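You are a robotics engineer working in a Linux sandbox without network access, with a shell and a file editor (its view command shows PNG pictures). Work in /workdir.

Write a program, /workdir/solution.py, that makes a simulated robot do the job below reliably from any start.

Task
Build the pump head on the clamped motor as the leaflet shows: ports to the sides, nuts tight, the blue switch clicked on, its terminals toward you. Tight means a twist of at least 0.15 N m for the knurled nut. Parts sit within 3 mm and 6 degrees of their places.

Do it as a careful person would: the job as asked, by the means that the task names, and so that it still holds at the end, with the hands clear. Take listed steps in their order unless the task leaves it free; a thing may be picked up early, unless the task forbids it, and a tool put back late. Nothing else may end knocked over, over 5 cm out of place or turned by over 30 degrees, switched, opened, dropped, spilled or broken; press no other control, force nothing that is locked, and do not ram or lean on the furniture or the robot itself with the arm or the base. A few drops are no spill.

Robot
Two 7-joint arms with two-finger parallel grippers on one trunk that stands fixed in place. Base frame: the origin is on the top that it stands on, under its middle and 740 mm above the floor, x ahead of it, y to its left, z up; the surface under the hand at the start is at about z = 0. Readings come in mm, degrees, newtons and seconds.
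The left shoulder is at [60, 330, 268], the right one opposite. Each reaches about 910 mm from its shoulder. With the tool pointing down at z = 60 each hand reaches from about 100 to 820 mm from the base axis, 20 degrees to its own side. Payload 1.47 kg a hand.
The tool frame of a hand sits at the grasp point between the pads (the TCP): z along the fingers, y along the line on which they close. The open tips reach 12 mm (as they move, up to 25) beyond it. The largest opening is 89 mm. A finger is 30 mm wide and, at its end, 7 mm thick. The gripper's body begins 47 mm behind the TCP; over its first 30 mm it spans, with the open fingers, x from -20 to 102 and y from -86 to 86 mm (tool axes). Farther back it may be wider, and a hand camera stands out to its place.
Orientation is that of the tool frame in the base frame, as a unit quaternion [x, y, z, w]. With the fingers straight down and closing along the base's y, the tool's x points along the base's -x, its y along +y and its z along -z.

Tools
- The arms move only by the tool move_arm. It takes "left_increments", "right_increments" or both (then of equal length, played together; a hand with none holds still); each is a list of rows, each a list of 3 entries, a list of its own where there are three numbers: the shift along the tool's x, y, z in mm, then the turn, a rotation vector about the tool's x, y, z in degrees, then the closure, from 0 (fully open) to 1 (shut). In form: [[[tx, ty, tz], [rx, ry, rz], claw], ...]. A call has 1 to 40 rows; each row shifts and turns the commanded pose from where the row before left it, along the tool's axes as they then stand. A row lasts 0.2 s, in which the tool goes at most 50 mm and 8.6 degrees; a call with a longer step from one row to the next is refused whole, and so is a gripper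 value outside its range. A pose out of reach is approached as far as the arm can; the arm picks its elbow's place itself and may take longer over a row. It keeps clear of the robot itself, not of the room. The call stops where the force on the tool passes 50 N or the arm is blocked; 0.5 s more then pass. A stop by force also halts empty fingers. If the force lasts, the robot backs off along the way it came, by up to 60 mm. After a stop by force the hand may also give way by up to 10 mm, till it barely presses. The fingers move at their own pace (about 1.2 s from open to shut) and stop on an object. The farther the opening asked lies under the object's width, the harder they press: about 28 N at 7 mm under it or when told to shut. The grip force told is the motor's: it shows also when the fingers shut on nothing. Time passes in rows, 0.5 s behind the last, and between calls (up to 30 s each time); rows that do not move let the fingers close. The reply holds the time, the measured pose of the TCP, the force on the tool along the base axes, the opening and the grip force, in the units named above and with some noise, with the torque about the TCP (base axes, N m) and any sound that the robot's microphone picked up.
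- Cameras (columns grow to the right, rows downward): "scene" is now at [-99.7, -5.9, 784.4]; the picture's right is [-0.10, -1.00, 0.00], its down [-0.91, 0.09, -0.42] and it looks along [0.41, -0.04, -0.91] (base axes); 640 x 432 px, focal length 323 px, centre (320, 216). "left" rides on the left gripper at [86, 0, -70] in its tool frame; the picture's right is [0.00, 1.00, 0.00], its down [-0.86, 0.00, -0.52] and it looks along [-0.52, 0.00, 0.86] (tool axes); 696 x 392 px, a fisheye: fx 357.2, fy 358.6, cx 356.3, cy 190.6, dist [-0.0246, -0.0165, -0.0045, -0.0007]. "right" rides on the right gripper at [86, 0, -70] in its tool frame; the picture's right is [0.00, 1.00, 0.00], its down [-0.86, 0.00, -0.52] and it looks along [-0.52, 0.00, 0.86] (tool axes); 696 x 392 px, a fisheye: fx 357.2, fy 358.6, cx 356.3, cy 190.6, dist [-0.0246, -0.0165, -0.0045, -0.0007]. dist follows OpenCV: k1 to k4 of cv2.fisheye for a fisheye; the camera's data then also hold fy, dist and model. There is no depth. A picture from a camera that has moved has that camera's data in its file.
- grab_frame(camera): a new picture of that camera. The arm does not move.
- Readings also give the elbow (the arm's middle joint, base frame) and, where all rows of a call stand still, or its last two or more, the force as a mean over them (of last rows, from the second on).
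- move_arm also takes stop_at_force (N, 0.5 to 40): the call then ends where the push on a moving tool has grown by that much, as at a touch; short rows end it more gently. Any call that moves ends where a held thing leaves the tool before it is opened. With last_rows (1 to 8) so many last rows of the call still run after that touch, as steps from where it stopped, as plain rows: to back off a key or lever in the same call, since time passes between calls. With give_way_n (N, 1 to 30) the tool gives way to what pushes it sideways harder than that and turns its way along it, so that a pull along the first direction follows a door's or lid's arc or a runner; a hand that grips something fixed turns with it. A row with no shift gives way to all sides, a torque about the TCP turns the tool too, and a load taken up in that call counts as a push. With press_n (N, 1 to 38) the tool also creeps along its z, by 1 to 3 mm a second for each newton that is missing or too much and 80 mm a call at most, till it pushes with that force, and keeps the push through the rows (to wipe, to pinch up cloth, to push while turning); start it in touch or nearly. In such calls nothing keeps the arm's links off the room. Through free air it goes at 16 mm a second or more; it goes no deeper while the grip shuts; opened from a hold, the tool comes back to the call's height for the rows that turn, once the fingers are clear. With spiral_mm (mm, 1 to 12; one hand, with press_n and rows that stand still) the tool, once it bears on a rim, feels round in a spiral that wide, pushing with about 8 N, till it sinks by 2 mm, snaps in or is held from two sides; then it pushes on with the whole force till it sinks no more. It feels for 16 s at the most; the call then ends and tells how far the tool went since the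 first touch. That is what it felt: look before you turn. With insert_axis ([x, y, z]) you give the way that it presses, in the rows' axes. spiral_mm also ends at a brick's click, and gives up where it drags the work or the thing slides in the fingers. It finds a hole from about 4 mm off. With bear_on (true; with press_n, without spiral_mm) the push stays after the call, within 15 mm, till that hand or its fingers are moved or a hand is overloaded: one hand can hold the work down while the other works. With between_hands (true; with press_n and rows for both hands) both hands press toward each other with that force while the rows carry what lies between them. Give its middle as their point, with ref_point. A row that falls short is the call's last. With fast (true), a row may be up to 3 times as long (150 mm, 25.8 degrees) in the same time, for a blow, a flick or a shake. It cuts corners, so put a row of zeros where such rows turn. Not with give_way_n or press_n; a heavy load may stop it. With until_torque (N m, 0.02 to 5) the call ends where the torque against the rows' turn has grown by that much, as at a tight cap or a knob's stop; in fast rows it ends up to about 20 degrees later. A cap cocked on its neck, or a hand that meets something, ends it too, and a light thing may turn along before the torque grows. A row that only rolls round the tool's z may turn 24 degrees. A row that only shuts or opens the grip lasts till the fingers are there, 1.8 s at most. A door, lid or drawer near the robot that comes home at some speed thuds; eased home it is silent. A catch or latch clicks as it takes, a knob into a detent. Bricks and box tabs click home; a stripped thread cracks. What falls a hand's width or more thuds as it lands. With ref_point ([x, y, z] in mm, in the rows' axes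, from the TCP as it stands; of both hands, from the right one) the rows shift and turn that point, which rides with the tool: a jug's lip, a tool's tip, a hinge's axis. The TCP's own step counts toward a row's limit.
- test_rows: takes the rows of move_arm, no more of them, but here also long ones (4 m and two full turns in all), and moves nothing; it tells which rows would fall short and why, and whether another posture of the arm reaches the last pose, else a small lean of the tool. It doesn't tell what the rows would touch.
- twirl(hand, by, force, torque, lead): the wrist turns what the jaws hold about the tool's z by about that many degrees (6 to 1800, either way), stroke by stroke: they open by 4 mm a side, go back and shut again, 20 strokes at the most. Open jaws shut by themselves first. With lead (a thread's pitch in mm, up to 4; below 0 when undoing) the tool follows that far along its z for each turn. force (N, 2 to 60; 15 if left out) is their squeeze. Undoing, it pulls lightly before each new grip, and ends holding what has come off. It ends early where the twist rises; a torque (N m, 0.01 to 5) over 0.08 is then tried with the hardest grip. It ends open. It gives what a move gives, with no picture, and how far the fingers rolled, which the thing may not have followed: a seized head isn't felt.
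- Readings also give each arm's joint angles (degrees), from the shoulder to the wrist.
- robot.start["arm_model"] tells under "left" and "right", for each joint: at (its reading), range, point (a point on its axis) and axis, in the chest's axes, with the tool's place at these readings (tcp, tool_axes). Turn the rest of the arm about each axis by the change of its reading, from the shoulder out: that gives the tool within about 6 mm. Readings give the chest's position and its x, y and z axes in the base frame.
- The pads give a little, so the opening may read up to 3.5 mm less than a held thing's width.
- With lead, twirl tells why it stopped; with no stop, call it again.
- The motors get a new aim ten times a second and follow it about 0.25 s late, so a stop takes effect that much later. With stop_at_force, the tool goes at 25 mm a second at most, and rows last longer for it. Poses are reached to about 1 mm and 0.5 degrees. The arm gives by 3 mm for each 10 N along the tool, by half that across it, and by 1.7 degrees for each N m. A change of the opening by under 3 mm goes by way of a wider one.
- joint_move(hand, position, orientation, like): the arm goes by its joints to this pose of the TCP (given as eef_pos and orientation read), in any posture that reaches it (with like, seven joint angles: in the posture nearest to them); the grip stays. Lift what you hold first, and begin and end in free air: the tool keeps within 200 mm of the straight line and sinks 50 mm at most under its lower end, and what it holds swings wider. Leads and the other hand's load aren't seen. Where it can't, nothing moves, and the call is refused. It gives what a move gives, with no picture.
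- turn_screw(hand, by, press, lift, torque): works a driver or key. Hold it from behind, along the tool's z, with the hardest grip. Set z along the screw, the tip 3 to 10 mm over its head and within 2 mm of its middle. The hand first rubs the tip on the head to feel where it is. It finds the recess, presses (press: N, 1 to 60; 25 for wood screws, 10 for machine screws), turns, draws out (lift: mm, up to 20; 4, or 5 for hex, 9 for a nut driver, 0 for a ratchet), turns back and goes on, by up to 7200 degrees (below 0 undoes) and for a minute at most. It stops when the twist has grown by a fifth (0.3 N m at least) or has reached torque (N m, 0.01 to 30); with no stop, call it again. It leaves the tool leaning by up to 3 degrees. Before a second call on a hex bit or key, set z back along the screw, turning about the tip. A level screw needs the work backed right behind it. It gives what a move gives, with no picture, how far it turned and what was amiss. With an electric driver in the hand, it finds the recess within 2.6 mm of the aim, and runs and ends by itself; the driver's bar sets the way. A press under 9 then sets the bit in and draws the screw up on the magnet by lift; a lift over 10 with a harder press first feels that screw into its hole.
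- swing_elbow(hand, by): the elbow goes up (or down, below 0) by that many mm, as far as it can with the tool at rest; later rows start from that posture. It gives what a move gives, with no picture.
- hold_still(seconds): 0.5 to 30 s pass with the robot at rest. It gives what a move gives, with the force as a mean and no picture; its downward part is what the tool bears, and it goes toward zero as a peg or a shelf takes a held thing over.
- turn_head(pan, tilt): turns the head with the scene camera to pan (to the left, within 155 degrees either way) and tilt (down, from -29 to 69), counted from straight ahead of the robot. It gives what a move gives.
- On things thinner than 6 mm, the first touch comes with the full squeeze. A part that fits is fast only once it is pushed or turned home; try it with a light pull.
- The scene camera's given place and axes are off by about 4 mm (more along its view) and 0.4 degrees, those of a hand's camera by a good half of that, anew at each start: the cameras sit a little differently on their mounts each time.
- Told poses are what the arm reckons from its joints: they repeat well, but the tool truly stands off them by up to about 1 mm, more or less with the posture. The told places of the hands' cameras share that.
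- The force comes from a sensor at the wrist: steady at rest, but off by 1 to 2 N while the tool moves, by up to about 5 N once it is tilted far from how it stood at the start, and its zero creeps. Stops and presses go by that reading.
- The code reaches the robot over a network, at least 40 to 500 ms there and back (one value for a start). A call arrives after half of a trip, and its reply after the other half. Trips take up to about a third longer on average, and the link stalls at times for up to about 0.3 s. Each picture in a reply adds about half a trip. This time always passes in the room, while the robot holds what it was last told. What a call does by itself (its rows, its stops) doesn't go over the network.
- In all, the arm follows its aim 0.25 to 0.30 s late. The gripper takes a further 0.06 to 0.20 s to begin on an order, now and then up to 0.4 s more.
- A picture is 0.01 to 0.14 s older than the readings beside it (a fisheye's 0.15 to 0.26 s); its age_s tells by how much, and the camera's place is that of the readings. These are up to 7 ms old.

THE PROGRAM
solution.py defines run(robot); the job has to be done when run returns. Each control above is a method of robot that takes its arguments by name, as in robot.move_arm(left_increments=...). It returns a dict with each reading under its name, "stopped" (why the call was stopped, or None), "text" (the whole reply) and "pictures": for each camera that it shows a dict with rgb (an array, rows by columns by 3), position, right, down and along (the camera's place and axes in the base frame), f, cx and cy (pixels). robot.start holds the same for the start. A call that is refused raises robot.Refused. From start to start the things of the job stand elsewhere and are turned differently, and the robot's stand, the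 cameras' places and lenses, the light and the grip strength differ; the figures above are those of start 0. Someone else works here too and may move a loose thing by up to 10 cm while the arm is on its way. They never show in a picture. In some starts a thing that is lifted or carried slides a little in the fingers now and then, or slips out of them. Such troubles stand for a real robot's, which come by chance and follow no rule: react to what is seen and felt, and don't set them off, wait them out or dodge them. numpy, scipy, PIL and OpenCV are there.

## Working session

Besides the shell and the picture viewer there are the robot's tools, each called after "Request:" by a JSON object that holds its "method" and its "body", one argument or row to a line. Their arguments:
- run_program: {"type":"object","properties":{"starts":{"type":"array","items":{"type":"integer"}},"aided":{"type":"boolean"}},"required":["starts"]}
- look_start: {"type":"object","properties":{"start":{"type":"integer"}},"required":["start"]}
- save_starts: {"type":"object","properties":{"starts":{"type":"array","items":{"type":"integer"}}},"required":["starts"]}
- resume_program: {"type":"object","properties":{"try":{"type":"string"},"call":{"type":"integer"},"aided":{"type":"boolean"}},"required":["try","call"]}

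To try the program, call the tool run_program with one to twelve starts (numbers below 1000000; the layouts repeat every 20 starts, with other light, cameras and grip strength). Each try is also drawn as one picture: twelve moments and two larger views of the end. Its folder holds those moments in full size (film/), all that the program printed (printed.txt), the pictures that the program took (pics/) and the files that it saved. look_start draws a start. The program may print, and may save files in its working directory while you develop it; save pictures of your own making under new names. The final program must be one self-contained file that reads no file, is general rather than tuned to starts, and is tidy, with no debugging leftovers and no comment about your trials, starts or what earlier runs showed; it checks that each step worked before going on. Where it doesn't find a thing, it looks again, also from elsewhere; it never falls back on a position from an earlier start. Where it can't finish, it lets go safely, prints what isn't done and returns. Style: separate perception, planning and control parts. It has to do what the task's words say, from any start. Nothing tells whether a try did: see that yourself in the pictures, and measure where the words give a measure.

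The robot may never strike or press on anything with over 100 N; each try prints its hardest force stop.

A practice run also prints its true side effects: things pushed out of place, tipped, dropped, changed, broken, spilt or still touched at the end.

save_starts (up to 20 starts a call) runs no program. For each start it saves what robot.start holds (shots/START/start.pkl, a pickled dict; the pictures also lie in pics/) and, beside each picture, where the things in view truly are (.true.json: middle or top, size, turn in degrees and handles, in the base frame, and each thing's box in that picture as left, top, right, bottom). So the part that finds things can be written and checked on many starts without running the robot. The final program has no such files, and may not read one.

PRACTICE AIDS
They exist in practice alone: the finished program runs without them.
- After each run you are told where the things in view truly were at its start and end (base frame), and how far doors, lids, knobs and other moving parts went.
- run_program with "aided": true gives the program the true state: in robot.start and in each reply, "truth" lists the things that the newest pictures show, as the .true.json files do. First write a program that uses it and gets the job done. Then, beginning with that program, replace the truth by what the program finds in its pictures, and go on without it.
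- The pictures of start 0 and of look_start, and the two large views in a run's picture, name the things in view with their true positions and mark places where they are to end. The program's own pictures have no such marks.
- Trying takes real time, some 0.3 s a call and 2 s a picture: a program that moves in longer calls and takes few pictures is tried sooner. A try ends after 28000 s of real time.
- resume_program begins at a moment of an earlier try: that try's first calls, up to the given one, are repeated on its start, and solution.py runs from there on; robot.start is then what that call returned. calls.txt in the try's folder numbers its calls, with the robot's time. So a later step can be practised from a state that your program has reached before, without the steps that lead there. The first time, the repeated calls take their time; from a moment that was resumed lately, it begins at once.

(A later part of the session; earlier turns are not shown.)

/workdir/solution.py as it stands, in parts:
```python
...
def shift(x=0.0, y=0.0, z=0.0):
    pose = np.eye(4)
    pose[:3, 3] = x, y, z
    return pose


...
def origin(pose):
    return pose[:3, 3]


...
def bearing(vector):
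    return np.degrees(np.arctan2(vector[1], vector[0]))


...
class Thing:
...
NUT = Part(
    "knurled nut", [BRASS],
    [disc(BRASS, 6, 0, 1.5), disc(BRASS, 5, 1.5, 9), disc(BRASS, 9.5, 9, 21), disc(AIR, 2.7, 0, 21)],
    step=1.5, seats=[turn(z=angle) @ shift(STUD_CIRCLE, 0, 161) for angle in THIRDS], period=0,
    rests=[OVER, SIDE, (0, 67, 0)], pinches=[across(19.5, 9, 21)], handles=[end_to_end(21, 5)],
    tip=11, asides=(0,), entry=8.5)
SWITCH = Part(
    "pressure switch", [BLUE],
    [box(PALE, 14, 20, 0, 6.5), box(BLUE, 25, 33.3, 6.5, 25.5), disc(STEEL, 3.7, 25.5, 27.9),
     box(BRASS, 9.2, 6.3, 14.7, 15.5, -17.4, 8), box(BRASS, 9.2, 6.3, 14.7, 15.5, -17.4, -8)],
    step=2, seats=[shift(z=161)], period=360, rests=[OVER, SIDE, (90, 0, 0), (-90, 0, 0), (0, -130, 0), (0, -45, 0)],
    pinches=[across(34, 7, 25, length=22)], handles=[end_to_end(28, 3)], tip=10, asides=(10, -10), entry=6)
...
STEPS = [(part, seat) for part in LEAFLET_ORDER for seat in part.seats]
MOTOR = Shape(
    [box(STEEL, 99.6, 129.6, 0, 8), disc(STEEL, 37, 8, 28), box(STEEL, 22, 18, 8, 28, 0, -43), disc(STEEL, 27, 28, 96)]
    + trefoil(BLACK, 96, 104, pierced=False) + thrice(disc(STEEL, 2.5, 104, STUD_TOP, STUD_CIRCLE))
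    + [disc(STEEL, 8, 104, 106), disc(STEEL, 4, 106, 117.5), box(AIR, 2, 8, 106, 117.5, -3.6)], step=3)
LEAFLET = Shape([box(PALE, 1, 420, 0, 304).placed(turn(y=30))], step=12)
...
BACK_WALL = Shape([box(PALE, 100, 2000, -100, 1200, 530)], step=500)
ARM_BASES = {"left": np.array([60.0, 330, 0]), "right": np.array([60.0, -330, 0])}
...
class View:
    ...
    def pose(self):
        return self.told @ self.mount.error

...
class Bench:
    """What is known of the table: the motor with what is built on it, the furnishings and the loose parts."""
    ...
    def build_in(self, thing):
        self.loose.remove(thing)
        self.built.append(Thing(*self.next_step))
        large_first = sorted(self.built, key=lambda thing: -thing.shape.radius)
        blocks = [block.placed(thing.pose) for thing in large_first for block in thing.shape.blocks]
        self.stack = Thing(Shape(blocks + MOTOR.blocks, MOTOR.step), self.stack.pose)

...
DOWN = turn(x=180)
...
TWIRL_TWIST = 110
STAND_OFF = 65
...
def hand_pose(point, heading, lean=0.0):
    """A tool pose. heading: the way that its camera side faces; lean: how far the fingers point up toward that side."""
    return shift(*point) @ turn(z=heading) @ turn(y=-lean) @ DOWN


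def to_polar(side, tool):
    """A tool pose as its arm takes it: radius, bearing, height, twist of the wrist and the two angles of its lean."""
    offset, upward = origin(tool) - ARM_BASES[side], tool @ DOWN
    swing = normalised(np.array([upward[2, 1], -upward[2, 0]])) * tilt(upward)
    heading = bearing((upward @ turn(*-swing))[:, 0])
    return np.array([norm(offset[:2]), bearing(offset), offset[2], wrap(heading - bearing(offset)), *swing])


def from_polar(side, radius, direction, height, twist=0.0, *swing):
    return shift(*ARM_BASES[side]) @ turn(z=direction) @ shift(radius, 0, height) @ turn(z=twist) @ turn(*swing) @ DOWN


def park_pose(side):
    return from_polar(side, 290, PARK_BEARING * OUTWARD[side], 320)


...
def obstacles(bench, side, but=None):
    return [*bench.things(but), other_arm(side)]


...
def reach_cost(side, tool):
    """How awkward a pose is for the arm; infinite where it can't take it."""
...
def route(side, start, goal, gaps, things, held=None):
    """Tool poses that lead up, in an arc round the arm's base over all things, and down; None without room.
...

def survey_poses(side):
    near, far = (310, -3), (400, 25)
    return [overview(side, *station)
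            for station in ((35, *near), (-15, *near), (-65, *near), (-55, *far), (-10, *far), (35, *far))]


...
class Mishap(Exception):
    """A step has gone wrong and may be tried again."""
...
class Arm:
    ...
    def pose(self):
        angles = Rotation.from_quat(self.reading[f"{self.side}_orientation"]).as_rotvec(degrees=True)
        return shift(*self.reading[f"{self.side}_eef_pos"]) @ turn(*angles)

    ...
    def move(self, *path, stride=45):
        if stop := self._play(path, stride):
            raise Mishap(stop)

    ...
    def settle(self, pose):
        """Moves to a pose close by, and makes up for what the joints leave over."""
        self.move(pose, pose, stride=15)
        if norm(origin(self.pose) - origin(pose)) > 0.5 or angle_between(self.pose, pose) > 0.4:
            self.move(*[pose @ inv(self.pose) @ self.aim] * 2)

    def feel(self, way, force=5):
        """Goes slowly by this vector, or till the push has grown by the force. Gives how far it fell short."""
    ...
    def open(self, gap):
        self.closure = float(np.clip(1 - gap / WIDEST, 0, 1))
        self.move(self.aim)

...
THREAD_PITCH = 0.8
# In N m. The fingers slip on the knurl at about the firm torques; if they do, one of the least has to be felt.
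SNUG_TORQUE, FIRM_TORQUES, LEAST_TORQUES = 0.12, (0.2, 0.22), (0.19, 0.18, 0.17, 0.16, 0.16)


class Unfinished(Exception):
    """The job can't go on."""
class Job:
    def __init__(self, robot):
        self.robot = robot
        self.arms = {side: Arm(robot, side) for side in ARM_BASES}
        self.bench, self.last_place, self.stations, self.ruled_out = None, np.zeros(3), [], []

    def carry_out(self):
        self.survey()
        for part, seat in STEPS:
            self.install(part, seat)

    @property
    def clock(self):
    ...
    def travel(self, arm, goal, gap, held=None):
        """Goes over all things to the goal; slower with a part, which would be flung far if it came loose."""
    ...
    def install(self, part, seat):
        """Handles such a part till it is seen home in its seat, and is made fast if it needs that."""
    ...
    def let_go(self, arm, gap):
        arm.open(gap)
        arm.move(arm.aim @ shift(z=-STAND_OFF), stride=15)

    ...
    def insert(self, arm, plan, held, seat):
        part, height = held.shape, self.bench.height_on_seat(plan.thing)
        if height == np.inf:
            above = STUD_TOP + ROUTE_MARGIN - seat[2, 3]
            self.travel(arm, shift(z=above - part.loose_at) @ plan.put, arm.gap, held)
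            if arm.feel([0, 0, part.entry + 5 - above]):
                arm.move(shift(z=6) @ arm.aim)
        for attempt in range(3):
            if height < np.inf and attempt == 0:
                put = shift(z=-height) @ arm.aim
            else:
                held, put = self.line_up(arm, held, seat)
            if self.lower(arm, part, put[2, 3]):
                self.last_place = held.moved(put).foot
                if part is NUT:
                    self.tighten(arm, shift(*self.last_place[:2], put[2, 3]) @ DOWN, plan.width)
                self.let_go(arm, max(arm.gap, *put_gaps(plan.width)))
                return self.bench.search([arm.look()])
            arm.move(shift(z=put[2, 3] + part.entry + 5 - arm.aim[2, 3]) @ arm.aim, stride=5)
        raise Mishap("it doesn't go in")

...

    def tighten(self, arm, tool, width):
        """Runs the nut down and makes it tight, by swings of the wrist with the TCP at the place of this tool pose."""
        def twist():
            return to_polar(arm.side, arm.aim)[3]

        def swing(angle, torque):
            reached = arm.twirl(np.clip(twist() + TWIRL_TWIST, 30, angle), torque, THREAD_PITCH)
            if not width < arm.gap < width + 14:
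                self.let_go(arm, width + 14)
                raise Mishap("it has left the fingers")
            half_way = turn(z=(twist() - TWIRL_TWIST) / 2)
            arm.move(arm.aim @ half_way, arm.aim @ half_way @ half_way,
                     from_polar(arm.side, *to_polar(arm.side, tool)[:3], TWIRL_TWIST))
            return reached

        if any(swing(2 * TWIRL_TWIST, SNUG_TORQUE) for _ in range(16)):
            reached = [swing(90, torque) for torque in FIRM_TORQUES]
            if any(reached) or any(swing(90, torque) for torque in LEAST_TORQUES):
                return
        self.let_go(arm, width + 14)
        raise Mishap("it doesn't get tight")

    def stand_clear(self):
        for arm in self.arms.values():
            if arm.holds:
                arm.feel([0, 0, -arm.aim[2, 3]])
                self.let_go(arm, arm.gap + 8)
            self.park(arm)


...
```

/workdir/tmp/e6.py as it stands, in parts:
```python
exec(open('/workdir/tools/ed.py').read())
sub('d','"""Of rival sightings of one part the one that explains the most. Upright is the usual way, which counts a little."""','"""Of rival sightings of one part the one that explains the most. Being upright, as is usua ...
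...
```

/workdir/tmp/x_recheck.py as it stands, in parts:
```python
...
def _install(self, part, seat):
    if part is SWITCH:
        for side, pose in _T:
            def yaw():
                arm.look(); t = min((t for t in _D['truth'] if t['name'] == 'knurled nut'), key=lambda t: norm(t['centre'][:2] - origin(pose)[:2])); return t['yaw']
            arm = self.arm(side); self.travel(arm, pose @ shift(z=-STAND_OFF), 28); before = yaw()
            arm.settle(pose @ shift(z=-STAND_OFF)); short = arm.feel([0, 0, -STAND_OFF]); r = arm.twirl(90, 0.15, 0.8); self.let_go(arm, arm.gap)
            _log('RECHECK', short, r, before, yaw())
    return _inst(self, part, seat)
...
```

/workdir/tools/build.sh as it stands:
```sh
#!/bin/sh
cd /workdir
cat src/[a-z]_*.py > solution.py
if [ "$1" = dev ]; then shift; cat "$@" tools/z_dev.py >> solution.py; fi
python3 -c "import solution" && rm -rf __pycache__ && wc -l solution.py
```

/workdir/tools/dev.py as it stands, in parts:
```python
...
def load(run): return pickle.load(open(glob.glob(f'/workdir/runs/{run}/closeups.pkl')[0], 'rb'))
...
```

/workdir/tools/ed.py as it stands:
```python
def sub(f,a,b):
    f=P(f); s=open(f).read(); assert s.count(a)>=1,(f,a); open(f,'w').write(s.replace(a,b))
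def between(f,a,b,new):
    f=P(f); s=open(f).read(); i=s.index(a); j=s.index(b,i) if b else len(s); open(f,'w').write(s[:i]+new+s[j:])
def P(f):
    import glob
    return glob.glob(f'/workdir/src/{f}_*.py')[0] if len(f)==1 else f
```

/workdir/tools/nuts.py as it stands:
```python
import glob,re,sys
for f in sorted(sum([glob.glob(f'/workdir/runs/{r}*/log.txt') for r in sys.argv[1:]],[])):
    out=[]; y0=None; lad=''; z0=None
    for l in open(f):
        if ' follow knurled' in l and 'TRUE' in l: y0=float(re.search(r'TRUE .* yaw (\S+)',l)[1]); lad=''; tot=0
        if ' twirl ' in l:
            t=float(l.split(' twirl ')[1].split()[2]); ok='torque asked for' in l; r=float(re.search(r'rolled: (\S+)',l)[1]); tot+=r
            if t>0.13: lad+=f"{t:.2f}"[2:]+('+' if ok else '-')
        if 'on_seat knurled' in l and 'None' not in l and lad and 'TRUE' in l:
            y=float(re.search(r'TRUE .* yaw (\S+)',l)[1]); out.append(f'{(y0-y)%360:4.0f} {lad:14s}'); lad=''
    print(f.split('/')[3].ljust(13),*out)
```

```bash
cd /workdir
python3 - <<'E'
exec(open('/workdir/tools/ed.py').read())
sub('f','''def survey_poses(side):''','''def twirl_stance(side, point):
    """The tool pose at the point from which the wrist has its longest swing for screwing on."""
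    return hand_pose(point, bearing(point - ARM_BASES[side]) + TWIRL_TWIST)


def survey_poses(side):''')
sub('h','''# In N m. The fingers slip on the knurl at about the firm torques; if they do, one of the least has to be felt.
SNUG_TORQUE, FIRM_TORQUES, LEAST_TORQUES = 0.12, (0.2, 0.22), (0.19, 0.18, 0.17, 0.16, 0.16)
''','''# In N m. One of the proofs has to be felt; the fingers may slip on the knurl before the greatest torque.
SNUG_TORQUE, PROOF_TORQUES, GREATEST_TORQUE = 0.12, (0.2, 0.19, 0.18, 0.17, 0.16, 0.16), 0.25
''')
sub('h','''None, np.zeros(3), [], []
''','''None, np.zeros(3), [], []
        self.nut_grips = {}
''')
sub('h','''            self.install(part, seat)

    @property''','''            if part is SWITCH:
                for grip in self.nut_grips.values():
                    self.retighten(*grip)
            self.install(part, seat)

    @property''')
sub('h','''                    self.tighten(arm, shift(*self.last_place[:2], put[2, 3]) @ DOWN, plan.width)
''','''                    stance = twirl_stance(arm.side, np.array([*self.last_place[:2], put[2, 3]]))
                    self.tighten(arm, stance, plan.width)
                    self.nut_grips[len(self.bench.built)] = arm.side, stance, plan.width
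''')
sub('h','''    def tighten(self, arm, tool, width):
        """Runs the nut down and makes it tight, by swings of the wrist with the TCP at the place of this tool pose."""''','''    def tighten(self, arm, stance, width):
        """Runs the nut down and makes it tight, by swings of the wrist from this stance."""''')
sub('h','''            arm.move(arm.aim @ half_way, arm.aim @ half_way @ half_way,
                     from_polar(arm.side, *to_polar(arm.side, tool)[:3], TWIRL_TWIST))
''','''            arm.move(arm.aim @ half_way, arm.aim @ half_way @ half_way, stance)
''')
sub('h','''        if any(swing(2 * TWIRL_TWIST, SNUG_TORQUE) for _ in range(16)):
            reached = [swing(90, torque) for torque in FIRM_TORQUES]
            if any(reached) or any(swing(90, torque) for torque in LEAST_TORQUES):
                return
        self.let_go(arm, width + 14)
        raise Mishap("it doesn't get tight")
''','''        snug = any(swing(2 * TWIRL_TWIST, SNUG_TORQUE) for _ in range(16))
        if not (snug and any(swing(90, torque) for torque in PROOF_TORQUES)):
            self.let_go(arm, width + 14)
            raise Mishap("it doesn't get tight")
        swing(90, GREATEST_TORQUE)

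    def retighten(self, side, stance, width):
        """Goes back to a nut, since it slackens as the others draw the head down."""
        for _ in range(3):
            try:
                arm, ready = self.arm(side), shift(z=STAND_OFF) @ stance
                self.travel(arm, ready, width + 9)
                arm.settle(ready)
                if arm.feel([0, 0, -STAND_OFF]) < 3:
                    self.tighten(arm, stance, width)
                    return self.let_go(arm, arm.gap)
            except (Mishap, self.robot.Refused):
                self.stand_clear()
        raise Unfinished(f"a {NUT.name} can't be made tight")
''')
E
tools/build.sh; diff tmp/solution_029.py solution.py; awk 'length>120' solution.py; python3 - <<'E'
import sys; sys.dont_write_bytecode=True
sys.path.insert(0,'/workdir')
from solution import *
for side in ARM_BASES:
    p=np.array([335.,-50,196]); tool=shift(*p)@DOWN
    print(abs(twirl_stance(side,p)-from_polar(side,*to_polar(side,tool)[:3],TWIRL_TWIST)).max())
E
python3 -m pyflakes solution.py 2>&1 | head
```

```text
1817 solution.py
1159a1160,1164
> def twirl_stance(side, point):
>     """The tool pose at the point from which the wrist has its longest swing for screwing on."""
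>     return hand_pose(point, bearing(point - ARM_BASES[side]) + TWIRL_TWIST)
> 
> 
1450,1451c1455,1459
<     def shut(self):
<         self.open(0)
---
>     def grip(self, width):
>         """Closes on a thing of this width. Empty fingers aren't shut, as their tips would reach down to the table."""
>         self.open(width - 8)
>         if self.gap > width - 5:
>             self.closure = 1.0
1488,1489c1496,1497
< # In N m. The fingers slip on the knurl at about the firm torques; if they do, one of the least has to be felt.
< SNUG_TORQUE, FIRM_TORQUES, LEAST_TORQUES = 0.12, (0.2, 0.22), (0.19, 0.18, 0.17, 0.16, 0.16)
---
> # In N m. One of the proofs has to be felt; the fingers may slip on the knurl before the greatest torque.
> SNUG_TORQUE, PROOF_TORQUES, GREATEST_TORQUE = 0.12, (0.2, 0.19, 0.18, 0.17, 0.16, 0.16), 0.25
1500a1509
>         self.nut_grips = {}
1504a1514,1516
>             if part is SWITCH:
>                 for grip in self.nut_grips.values():
>                     self.retighten(*grip)
1675c1687
<             arm.shut()
---
>             arm.grip(plan.width)
1712c1724,1726
<                     self.tighten(arm, shift(*self.last_place[:2], put[2, 3]) @ DOWN, plan.width)
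---
>                     stance = twirl_stance(arm.side, np.array([*self.last_place[:2], put[2, 3]]))
>                     self.tighten(arm, stance, plan.width)
>                     self.nut_grips[len(self.bench.built)] = arm.side, stance, plan.width
1751,1752c1765,1766
<     def tighten(self, arm, tool, width):
<         """Runs the nut down and makes it tight, by swings of the wrist with the TCP at the place of this tool pose."""
---
>     def tighten(self, arm, stance, width):
>         """Runs the nut down and makes it tight, by swings of the wrist from this stance."""
1762,1763c1776
<             arm.move(arm.aim @ half_way, arm.aim @ half_way @ half_way,
<                      from_polar(arm.side, *to_polar(arm.side, tool)[:3], TWIRL_TWIST))
---
>             arm.move(arm.aim @ half_way, arm.aim @ half_way @ half_way, stance)
1766,1771c1779,1797
<         if any(swing(2 * TWIRL_TWIST, SNUG_TORQUE) for _ in range(16)):
<             reached = [swing(90, torque) for torque in FIRM_TORQUES]
<             if any(reached) or any(swing(90, torque) for torque in LEAST_TORQUES):
<                 return
<         self.let_go(arm, width + 14)
<         raise Mishap("it doesn't get tight")
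---
>         snug = any(swing(2 * TWIRL_TWIST, SNUG_TORQUE) for _ in range(16))
>         if not (snug and any(swing(90, torque) for torque in PROOF_TORQUES)):
>             self.let_go(arm, width + 14)
>             raise Mishap("it doesn't get tight")
>         swing(90, GREATEST_TORQUE)
> 
>     def retighten(self, side, stance, width):
>         """Goes back to a nut, since it slackens as the others draw the head down."""
>         for _ in range(3):
>             try:
>                 arm, ready = self.arm(side), shift(z=STAND_OFF) @ stance
>                 self.travel(arm, ready, width + 9)
>                 arm.settle(ready)
>                 if arm.feel([0, 0, -STAND_OFF]) < 3:
>                     self.tighten(arm, stance, width)
>                     return self.let_go(arm, arm.gap)
>             except (Mishap, self.robot.Refused):
>                 self.stand_clear()
>         raise Unfinished(f"a {NUT.name} can't be made tight")
1.1102230246251565e-16
4.440892098500626e-16
python3.13: No module named pyflakes
```

Request:
{"method": "run_program", "body": {
  "starts": [330,331,332,333,334,335,336,337,338,339],
  "aided": false
}}

```text
start 330: the program ran to its end; ended at 1565 s after 581 calls; force stops 0; side effects: none; picture: runs/035_start330/film.png
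truly, at the start (base frame, mm): cam bearing middle [482.0, 100.0, 6.0], turned -153.0 degrees; drive housing middle [307.0, 24.0, 12.0], turned -38.0 degrees; pump diaphragm middle [226.0, 152.0, 6.0], turned -100.0 degrees; valve plate middle [325.0, 279.0, 6.0], turned -108.0 degrees; check valve middle [380.0, -96.0, 9.0], turned -118.0 degrees; check valve middle [389.0, -162.0, 9.0], turned 170.0 degrees; check valve middle [422.0, -139.0, 9.0], turned 166.0 degrees; head cover middle [185.0, -110.0, 12.0], turned 110.0 degrees; knurled nut middle [263.0, -561.0, 11.0], turned -154.0 degrees; knurled nut middle [400.0, -261.0, 11.0], turned 136.0 degrees; knurled nut middle [419.0, -571.0, 11.0], turned -43.0 degrees; pressure switch middle [151.0, -585.0, 13.0], turned 150.0 degrees; leaflet middle [564.0, -249.0, 133.0], turned -88.0 degrees
truly, at the end (base frame, mm): drive housing middle [308.0, -151.0, 116.0], turned -90.0 degrees; pump diaphragm middle [308.0, -151.0, 125.0], turned -90.0 degrees; valve plate middle [296.0, -157.0, 137.0], turned 150.0 degrees; check valve middle [286.0, -151.0, 144.0], turned -163.0 degrees; check valve middle [308.0, -138.0, 144.0], turned 166.0 degrees; head cover middle [308.0, -150.0, 155.0], turned -90.0 degrees; knurled nut middle [282.0, -120.0, 171.0], turned -104.0 degrees; knurled nut middle [335.0, -150.0, 171.0], turned 133.0 degrees; knurled nut middle [283.0, -180.0, 171.0], turned -2.0 degrees; pressure switch middle [296.0, -150.0, 174.0], turned -90.0 degrees; leaflet middle [564.0, -249.0, 133.0], turned -88.0 degrees
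The pump head is built.

start 331: the program ran to its end; ended at 1613 s after 612 calls; force stops 0; side effects: none; picture: runs/035_start331/film.png
truly, at the start (base frame, mm): cam bearing middle [222.0, -88.0, 6.0], turned 108.0 degrees; drive housing middle [442.0, -57.0, 12.0], turned -83.0 degrees; pump diaphragm middle [205.0, 335.0, 6.0], turned 158.0 degrees; valve plate middle [116.0, 218.0, 6.0], turned 103.0 degrees; check valve middle [456.0, -280.0, 9.0], turned 12.0 degrees; check valve middle [365.0, -207.0, 9.0], turned 70.0 degrees; check valve middle [392.0, -277.0, 9.0], turned -31.0 degrees; head cover middle [334.0, 176.0, 12.0], turned 165.0 degrees; knurled nut middle [313.0, -76.0, 11.0], turned -79.0 degrees; knurled nut middle [363.0, -131.0, 11.0], turned 6.0 degrees; knurled nut middle [425.0, -341.0, 11.0], turned 160.0 degrees; pressure switch middle [198.0, 120.0, 13.0], turned -86.0 degrees; leaflet middle [600.0, 38.0, 133.0], turned -91.0 degrees
truly, at the end (base frame, mm): drive housing middle [307.0, 50.0, 116.0], turned -90.0 degrees; pump diaphragm middle [296.0, 44.0, 125.0], turned 150.0 degrees; valve plate middle [296.0, 57.0, 137.0], turned 30.0 degrees; head cover middle [307.0, 50.0, 155.0], turned -90.0 degrees; knurled nut middle [335.0, 50.0, 171.0], turned -92.0 degrees; knurled nut middle [282.0, 80.0, 171.0], turned 8.0 degrees; knurled nut middle [282.0, 20.0, 171.0], turned -172.0 degrees; pressure switch middle [295.0, 50.0, 174.0], turned -90.0 degrees
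The pump head is built.

start 332: the program ran to its end; ended at 1980 s after 729 calls; force stops 0; side effects: none; picture: runs/035_start332/film.png
truly, at the start (base frame, mm): cam bearing middle [219.0, 27.0, 6.0], turned 26.0 degrees; drive housing middle [270.0, 200.0, 12.0], turned 154.0 degrees; pump diaphragm middle [94.0, 178.0, 6.0], turned -12.0 degrees; valve plate middle [420.0, 250.0, 6.0], turned -87.0 degrees; check valve middle [203.0, -324.0, 9.0], turned -73.0 degrees; check valve middle [434.0, -164.0, 9.0], turned -114.0 degrees; check valve middle [483.0, -57.0, 9.0], turned -93.0 degrees; head cover middle [348.0, -70.0, 12.0], turned 86.0 degrees; knurled nut middle [293.0, -167.0, 11.0], turned -46.0 degrees; knurled nut middle [341.0, -174.0, 11.0], turned 64.0 degrees; knurled nut middle [316.0, -273.0, 11.0], turned 73.0 degrees; pressure switch middle [172.0, -54.0, 13.0], turned 19.0 degrees; leaflet middle [612.0, 63.0, 133.0], turned -90.0 degrees
truly, at the end (base frame, mm): drive housing middle [296.0, 43.0, 116.0], turned 150.0 degrees; pump diaphragm middle [296.0, 43.0, 125.0], turned 150.0 degrees; valve plate middle [308.0, 50.0, 137.0], turned -90.0 degrees; check valve middle [308.0, 63.0, 144.0], turned 157.0 degrees; check valve middle [308.0, 37.0, 144.0], turned -83.0 degrees; check valve middle [286.0, 50.0, 144.0], turned -59.0 degrees; head cover middle [308.0, 50.0, 155.0], turned -90.0 degrees; knurled nut middle [335.0, 50.0, 171.0], turned -74.0 degrees; knurled nut middle [282.0, 80.0, 171.0], turned 61.0 degrees; knurled nut middle [282.0, 20.0, 171.0], turned 87.0 degrees; pressure switch middle [296.0, 50.0, 174.0], turned -90.0 degrees
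The pump head is built.

start 333: the program ran to its end; ended at 1672 s after 620 calls; force stops 0; side effects: none; picture: runs/035_start333/film.png
truly, at the start (base frame, mm): cam bearing middle [310.0, 144.0, 6.0], turned 81.0 degrees; drive housing middle [108.0, 187.0, 12.0], turned -166.0 degrees; pump diaphragm middle [230.0, 184.0, 6.0], turned -107.0 degrees; valve plate middle [477.0, 199.0, 6.0], turned 5.0 degrees; check valve middle [298.0, -406.0, 9.0], turned 115.0 degrees; check valve middle [411.0, -118.0, 9.0], turned 123.0 degrees; check valve middle [241.0, -314.0, 9.0], turned 38.0 degrees; head cover middle [180.0, -76.0, 12.0], turned -51.0 degrees; knurled nut middle [336.0, -408.0, 11.0], turned 9.0 degrees; knurled nut middle [414.0, 1.0, 11.0], turned 136.0 degrees; knurled nut middle [158.0, -359.0, 11.0], turned 31.0 degrees; pressure switch middle [343.0, -153.0, 13.0], turned 56.0 degrees; leaflet middle [599.0, -87.0, 133.0], turned -87.0 degrees
truly, at the end (base frame, mm): drive housing middle [308.0, 0.0, 116.0], turned -90.0 degrees; pump diaphragm middle [308.0, 0.0, 125.0], turned -90.0 degrees; valve plate middle [296.0, 7.0, 137.0], turned 30.0 degrees; check valve middle [307.0, -13.0, 144.0], turned -141.0 degrees; check valve middle [284.0, 0.0, 144.0], turned 156.0 degrees; check valve middle [307.0, 13.0, 144.0], turned 37.0 degrees; head cover middle [308.0, 1.0, 155.0], turned -90.0 degrees; knurled nut middle [282.0, 30.0, 171.0], turned 58.0 degrees; knurled nut middle [335.0, 0.0, 171.0], turned 141.0 degrees; knurled nut middle [283.0, -30.0, 171.0], turned 142.0 degrees; pressure switch middle [296.0, 1.0, 174.0], turned -91.0 degrees
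The pump head is built.

start 334: the program ran to its end; ended at 1809 s after 725 calls; force stops 0; side effects: none; picture: runs/035_start334/film.png
truly, at the start (base frame, mm): cam bearing middle [380.0, 283.0, 6.0], turned -102.0 degrees; drive housing middle [334.0, 181.0, 12.0], turned -167.0 degrees; pump diaphragm middle [148.0, 172.0, 6.0], turned 175.0 degrees; valve plate middle [371.0, 362.0, 6.0], turned -178.0 degrees; check valve middle [377.0, -405.0, 9.0], turned 46.0 degrees; check valve middle [458.0, -170.0, 9.0], turned 164.0 degrees; check valve middle [292.0, -204.0, 9.0], turned 179.0 degrees; head cover middle [124.0, -84.0, 12.0], turned -8.0 degrees; knurled nut middle [139.0, -266.0, 11.0], turned 147.0 degrees; knurled nut middle [433.0, -331.0, 11.0], turned 132.0 degrees; knurled nut middle [416.0, 4.0, 11.0], turned 61.0 degrees; pressure switch middle [260.0, -129.0, 13.0], turned 177.0 degrees; leaflet middle [592.0, 42.0, 133.0], turned -87.0 degrees
truly, at the end (base frame, mm): drive housing middle [295.0, 43.0, 116.0], turned 150.0 degrees; pump diaphragm middle [296.0, 43.0, 125.0], turned 150.0 degrees; valve plate middle [296.0, 44.0, 137.0], turned 150.0 degrees; check valve middle [307.0, 38.0, 144.0], turned -163.0 degrees; check valve middle [284.0, 51.0, 144.0], turned -150.0 degrees; head cover middle [308.0, 50.0, 155.0], turned -90.0 degrees; knurled nut middle [283.0, 20.0, 171.0], turned 45.0 degrees; knurled nut middle [283.0, 80.0, 171.0], turned 164.0 degrees; knurled nut middle [335.0, 50.0, 171.0], turned 81.0 degrees; pressure switch middle [295.0, 50.0, 174.0], turned -90.0 degrees
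The pump head is built.

start 335: the program ran to its end; ended at 1816 s after 623 calls; force stops 0; side effects: none; picture: runs/035_start335/film.png
truly, at the start (base frame, mm): cam bearing middle [122.0, 215.0, 6.0], turned 6.0 degrees; drive housing middle [103.0, -88.0, 12.0], turned -107.0 degrees; pump diaphragm middle [391.0, 71.0, 6.0], turned -152.0 degrees; valve plate middle [361.0, 243.0, 6.0], turned -17.0 degrees; check valve middle [434.0, -361.0, 9.0], turned 45.0 degrees; check valve middle [344.0, -107.0, 9.0], turned -1.0 degrees; check valve middle [316.0, -369.0, 9.0], turned -179.0 degrees; head cover middle [312.0, -228.0, 12.0], turned -101.0 degrees; knurled nut middle [78.0, -432.0, 11.0], turned -162.0 degrees; knurled nut middle [77.0, -225.0, 11.0], turned -172.0 degrees; knurled nut middle [390.0, -299.0, 11.0], turned 100.0 degrees; pressure switch middle [371.0, -510.0, 13.0], turned -98.0 degrees; leaflet middle [571.0, -127.0, 133.0], turned -88.0 degrees
truly, at the end (base frame, mm): drive housing middle [258.0, -100.0, 116.0], turned -90.0 degrees; pump diaphragm middle [246.0, -106.0, 125.0], turned 150.0 degrees; valve plate middle [258.0, -100.0, 137.0], turned -90.0 degrees; check valve middle [258.0, -86.0, 144.0], turned 105.0 degrees; check valve middle [258.0, -112.0, 144.0], turned -118.0 degrees; head cover middle [258.0, -100.0, 155.0], turned -90.0 degrees; knurled nut middle [233.0, -130.0, 171.0], turned -130.0 degrees; knurled nut middle [233.0, -70.0, 171.0], turned 75.0 degrees; knurled nut middle [285.0, -100.0, 171.0], turned 115.0 degrees; pressure switch middle [246.0, -100.0, 174.0], turned -89.0 degrees; diaphragms carton middle [640.0, 380.0, 40.0], turned -87.0 degrees; leaflet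 middle [571.0, -127.0, 133.0], turned -88.0 degrees
The pump head is built.

start 336: the program ran to its end; ended at 1528 s after 609 calls; force stops 0; side effects: none; picture: runs/035_start336/film.png
truly, at the start (base frame, mm): cam bearing middle [258.0, 189.0, 6.0], turned -161.0 degrees; drive housing middle [396.0, 50.0, 12.0], turned -48.0 degrees; pump diaphragm middle [130.0, 86.0, 6.0], turned 24.0 degrees; valve plate middle [207.0, 324.0, 6.0], turned 117.0 degrees; check valve middle [202.0, -68.0, 9.0], turned 126.0 degrees; check valve middle [259.0, -198.0, 9.0], turned -83.0 degrees; check valve middle [92.0, -184.0, 9.0], turned -30.0 degrees; head cover middle [548.0, -293.0, 12.0], turned -48.0 degrees; knurled nut middle [346.0, -219.0, 11.0], turned -139.0 degrees; knurled nut middle [143.0, -5.0, 11.0], turned -165.0 degrees; knurled nut middle [273.0, -118.0, 11.0], turned 148.0 degrees; pressure switch middle [351.0, -107.0, 13.0], turned -162.0 degrees; leaflet middle [579.0, 28.0, 133.0], turned -95.0 degrees; diaphragms carton middle [690.0, 530.0, 40.0], turned -87.0 degrees
truly, at the end (base frame, mm): drive housing middle [308.0, 49.0, 116.0], turned -90.0 degrees; pump diaphragm middle [296.0, 56.0, 125.0], turned 30.0 degrees; valve plate middle [296.0, 56.0, 137.0], turned 30.0 degrees; head cover middle [308.0, 50.0, 155.0], turned -90.0 degrees; knurled nut middle [282.0, 20.0, 171.0], turned -124.0 degrees; knurled nut middle [335.0, 50.0, 171.0], turned -162.0 degrees; knurled nut middle [282.0, 80.0, 171.0], turned 133.0 degrees; pressure switch middle [296.0, 50.0, 174.0], turned -91.0 degrees
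The pump head is built.

start 337: the program ran to its end; ended at 1622 s after 617 calls; force stops 0; side effects: none; picture: runs/035_start337/film.png
truly, at the start (base frame, mm): cam bearing middle [290.0, -159.0, 6.0], turned 124.0 degrees; drive housing middle [269.0, 260.0, 12.0], turned -46.0 degrees; pump diaphragm middle [184.0, -38.0, 6.0], turned 117.0 degrees; valve plate middle [443.0, 331.0, 6.0], turned 118.0 degrees; check valve middle [395.0, -146.0, 9.0], turned 145.0 degrees; check valve middle [466.0, -78.0, 9.0], turned -20.0 degrees; check valve middle [322.0, -375.0, 9.0], turned -93.0 degrees; head cover middle [194.0, -413.0, 12.0], turned -2.0 degrees; knurled nut middle [442.0, -227.0, 11.0], turned -109.0 degrees; knurled nut middle [232.0, -234.0, 11.0], turned 17.0 degrees; knurled nut middle [369.0, -265.0, 11.0], turned -99.0 degrees; pressure switch middle [429.0, -23.0, 13.0], turned -23.0 degrees; leaflet middle [611.0, -3.0, 133.0], turned -91.0 degrees
truly, at the end (base frame, mm): drive housing middle [307.0, 0.0, 116.0], turned -90.0 degrees; pump diaphragm middle [295.0, -7.0, 125.0], turned 150.0 degrees; valve plate middle [295.0, 7.0, 137.0], turned 30.0 degrees; head cover middle [308.0, 1.0, 155.0], turned -90.0 degrees; knurled nut middle [282.0, 30.0, 171.0], turned -93.0 degrees; knurled nut middle [335.0, 0.0, 171.0], turned 31.0 degrees; knurled nut middle [283.0, -30.0, 171.0], turned -88.0 degrees; pressure switch middle [295.0, 1.0, 174.0], turned -90.0 degrees
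The pump head is built.

start 338: the program ran to its end; ended at 1692 s after 634 calls; force stops 0; side effects: none; picture: runs/035_start338/film.png
truly, at the start (base frame, mm): cam bearing middle [424.0, 155.0, 6.0], turned -34.0 degrees; drive housing middle [338.0, 217.0, 12.0], turned -9.0 degrees; pump diaphragm middle [397.0, 311.0, 6.0], turned -176.0 degrees; valve plate middle [219.0, 196.0, 6.0], turned 95.0 degrees; check valve middle [183.0, 112.0, 9.0], turned -7.0 degrees; check valve middle [359.0, -351.0, 9.0], turned -142.0 degrees; check valve middle [382.0, 1.0, 9.0], turned 8.0 degrees; head cover middle [197.0, -430.0, 12.0], turned -90.0 degrees; knurled nut middle [492.0, -195.0, 11.0], turned -94.0 degrees; knurled nut middle [99.0, -226.0, 11.0], turned 7.0 degrees; knurled nut middle [278.0, -81.0, 11.0], turned -177.0 degrees; pressure switch middle [269.0, -214.0, 13.0], turned 56.0 degrees; leaflet middle [605.0, 59.0, 133.0], turned -99.0 degrees
truly, at the end (base frame, mm): drive housing middle [307.0, 50.0, 116.0], turned -90.0 degrees; pump diaphragm middle [296.0, 44.0, 125.0], turned 150.0 degrees; valve plate middle [296.0, 57.0, 137.0], turned 30.0 degrees; head cover middle [308.0, 50.0, 155.0], turned -90.0 degrees; knurled nut middle [335.0, 50.0, 171.0], turned -76.0 degrees; knurled nut middle [282.0, 20.0, 171.0], turned -90.0 degrees; knurled nut middle [282.0, 80.0, 171.0], turned 165.0 degrees; pressure switch middle [296.0, 50.0, 174.0], turned -90.0 degrees
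The pump head is built.

start 339: the program ran to its end; ended at 1757 s after 663 calls; force stops 0; side effects: none; picture: runs/035_start339/film.png
truly, at the start (base frame, mm): cam bearing middle [187.0, 128.0, 6.0], turned -45.0 degrees; drive housing middle [382.0, 99.0, 12.0], turned 146.0 degrees; pump diaphragm middle [110.0, 197.0, 6.0], turned -87.0 degrees; valve plate middle [349.0, 321.0, 6.0], turned -65.0 degrees; check valve middle [264.0, 2.0, 9.0], turned -36.0 degrees; check valve middle [446.0, -23.0, 9.0], turned -23.0 degrees; check valve middle [365.0, -310.0, 9.0], turned 39.0 degrees; head cover middle [328.0, -109.0, 12.0], turned -143.0 degrees; knurled nut middle [235.0, -248.0, 11.0], turned -23.0 degrees; knurled nut middle [472.0, -169.0, 11.0], turned -123.0 degrees; knurled nut middle [376.0, 5.0, 11.0], turned -3.0 degrees; pressure switch middle [358.0, -235.0, 13.0], turned 134.0 degrees; leaflet middle [600.0, 101.0, 133.0], turned -82.0 degrees
truly, at the end (base frame, mm): drive housing middle [296.0, 93.0, 116.0], turned 150.0 degrees; pump diaphragm middle [308.0, 100.0, 125.0], turned -90.0 degrees; valve plate middle [308.0, 99.0, 137.0], turned -90.0 degrees; head cover middle [307.0, 100.0, 155.0], turned -90.0 degrees; knurled nut middle [282.0, 70.0, 171.0], turned -72.0 degrees; knurled nut middle [282.0, 130.0, 171.0], turned -113.0 degrees; knurled nut middle [335.0, 100.0, 171.0], turned -19.0 degrees; pressure switch middle [295.0, 100.0, 174.0], turned -90.0 degrees
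The pump head is built.
```

```bash
cd /workdir; cp solution.py tmp/solution_035.py
cat > tools/clean_audit.py <<'E'
import sys,json,glob,os,numpy as np
def events(d):
    pics=[f for f in sorted(glob.glob(d+'/pics/*.json'),key=lambda f:int(os.path.basename(f).split('_')[0])) if '/000_' not in f and 'true' not in f]; ev=[]; p=0; calls=[]
    for l in open(d+'/calls.txt'):
        n,t,_,name=l.split()[:4]; dt=float(t)-p; p=float(t)
        if name!='grab_frame': calls.append((name[0],dt,int(n))); continue
        f=pics.pop(0); j=json.load(open(f)); dn,al=np.array(j['down']),np.array(j['along'])
        x=-0.856*dn-0.518*al; z=-0.518*dn+0.856*al
        ev.append(dict(n=int(n),f=f,tcp=np.array(j['position'])-85.7*x+70.1*z,h=np.degrees(np.arctan2(x[1],x[0])),calls=calls,names=None)); calls=[]
    return ev
def kinds(d): return {int(l.split()[0]):l.split()[3] for l in open(d+'/calls.txt')}
if __name__=='__main__':
  ends=json.loads(sys.argv[2])
  for d in sorted(glob.glob(f'/workdir/runs/{sys.argv[1]}_*')):
    s=int(d.split('start')[1]); ev=events(d); K=kinds(d); out=[]; mis=[]
    import pickle
    nuts={}
    for f in glob.glob(f'/workdir/shots/{s%20}/**/*.true.json',recursive=True):
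        j=json.load(open(f)); j=j['things'] if isinstance(j,dict) else j
        for t in j:
            if t['name']=='knurled nut': nuts[tuple(t['centre'][:2])]=t['yaw']
    for i,e in enumerate(ev):
        tw=sum(K[c[2]]=='twirl' for c in e['calls'])
        if tw>8:
            up,pick=ev[i-1],next(x for x in ev[i-1::-1] if x['tcp'][2]<60)
            src=min(nuts,key=lambda c:np.linalg.norm(pick['tcp'][:2]-c)); ok=np.linalg.norm(pick['tcp'][:2]-src)<5
            end=min(ends[str(s)],key=lambda c:np.linalg.norm(up['tcp'][:2]-c[:2]))
            out.append(f"{(nuts[src]+up['h']-pick['h']-end[2])%360:.0f}" if ok else 'moved')
        elif tw: out.append(f'(re:{tw})')
        for k,c in enumerate(e['calls']):
            if K[c[2]]=='hold_still': mis.append(f"{c[2]}:{'after look' if k==0 else 'while moving'} z{ev[i-1]['tcp'][2]:.0f} {os.path.basename(ev[i-1]['f'])[:-5]}")
    print(s,*out,mis)
E
python3 tools/clean_audit.py 035 '{"330":[[282,-120,-104],[335,-150,133],[283,-180,-2]],"331":[[335,50,-92],[282,80,8],[282,20,-172]],"332":[[335,50,-74],[282,80,61],[282,20,87]],"333":[[282,30,58],[335,0,141],[283,-30,142]],"334":[[283,20,45],[283,80,164],[335,50,81]],"335":[[233,-130,-130],[233,-70,75],[285,-100,115]],"336":[[282,20,-124],[335,50,-162],[282,80,133]],"337":[[282,30,-93],[335,0,31],[283,-30,-88]],"338":[[335,50,-76],[282,20,-90],[282,80,165]],"339":[[282,70,-72],[282,130,-113],[335,100,-19]]}'
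cat > tools/lastpics.py <<'E'
import sys,glob,os
from PIL import Image,ImageDraw
ds=sorted(glob.glob(f'/workdir/runs/{sys.argv[1]}_*')); W=Image.new('RGB',(300*5,300*((len(ds)+4)//5)))
for i,d in enumerate(ds):
    f=max(glob.glob(d+'/pics/*.png'),key=lambda f:int(os.path.basename(f).split('_')[0]))
    im=Image.open(f).crop((206,60,506,360)); ImageDraw.Draw(im).text((4,4),d[-3:],fill='white'); W.paste(im,(300*(i%5),300*(i//5)))
W.save('/workdir/tmp/m.png')
E
python3 tools/lastpics.py 035
```

```text
330 30 40 34 43 ['152:while moving z26 179_right']
331 28 29 32 35 []
332 55 34 30 32 ['262:after look z86 302_left', '361:while moving z30 406_right', '395:while moving z25 439_right', '493:while moving z35 544_right']
333 25 24 moved moved []
334 28 28 moved moved ['133:while moving z27 157_left']
335 31 moved moved moved []
336 27 29 29 31 []
337 31 29 31 30 ['339:while moving z22 381_right']
338 29 32 moved moved ['297:after look z100 337_right']
339 30 32 moved moved ['136:after look z91 162_left', '358:while moving z23 401_right']
```

View /workdir/tmp/m.png

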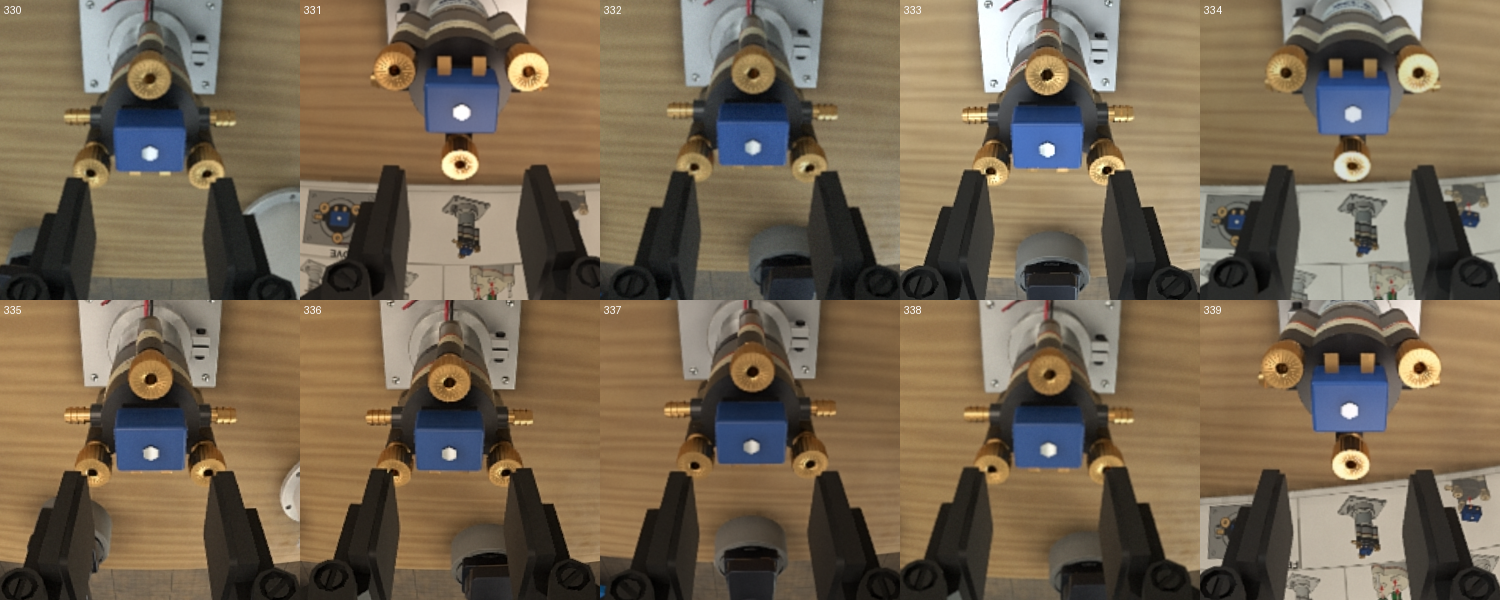

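```bash
cd /workdir; for s in 330 331 332 333 334 335 336 337 338 339; do echo -n "$s: "; awk '{if($4=="twirl"){d=$2-p; if(d>10.9) printf "%.0f ", d; t=1} else if($4=="grab_frame" && t){printf "| "; t=0}; p=$2}' runs/035_start$s/calls.txt; echo; done
python3 - <<'E'
import sys; sys.dont_write_bytecode=True
sys.path.insert(0,'/workdir')
from solution import *
bad=0;n=0
for mx,my in product((200,250,300),(-150,-100,-50,0,50,100,150)):
    P=shift(mx,my,0)
    b=Bench(Thing(MOTOR,P),[Thing(LEAFLET,shift(mx+165,my,0)),Thing(BACK_WALL,P)])
    for part,seat in STEPS[:11]:
        t=Thing(part,P@seat); b.loose.append(t); b.build_in(t)
    for side in ARM_BASES:
        rs=[shift(z=STAND_OFF)@twirl_stance(side,origin(P@seat)+[0,0,36]) for seat in NUT.seats]
        for i,r in enumerate(rs):
            for j,st in enumerate([park_pose(side)]+rs):
                n+=1
                if route(side,st,r,(30,28.5),obstacles(b,side)) is None: bad+=1; print(mx,my,side,i,j,'reach',reach_cost(side,shift(z=-STAND_OFF)@r))
print(bad,n)
E
```

```text
330: 17 15 18 | 16 12 13 | 16 15 12 | 12 13 12 12 17 12 12 17 | 
331: 16 12 | 17 13 | 17 13 | 12 12 12 16 12 16 | 
332: 17 15 18 | 17 14 | 17 13 15 | 13 13 18 12 13 18 12 13 12 | 
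333: 17 14 | 17 16 | 17 15 17 | 12 17 12 16 12 12 16 12 17 12 17 | 
334: 17 12 | 16 13 17 | 15 13 | 12 12 17 12 13 13 13 | 
335: 17 14 18 | 17 13 17 | 17 13 | 12 12 18 13 13 18 12 12 18 | 
336: 16 12 16 | 17 13 | 17 14 17 | 12 12 12 12 17 12 12 16 | 
337: 17 14 12 | 17 12 15 | 17 13 13 | 12 12 17 12 12 12 12 13 | 
338: 17 12 12 | 16 13 18 | 16 14 14 | 12 12 13 12 13 16 12 12 17 | 
339: 16 12 16 | 16 13 | 17 14 | 13 13 17 12 12 17 12 14 | 
0 504
```

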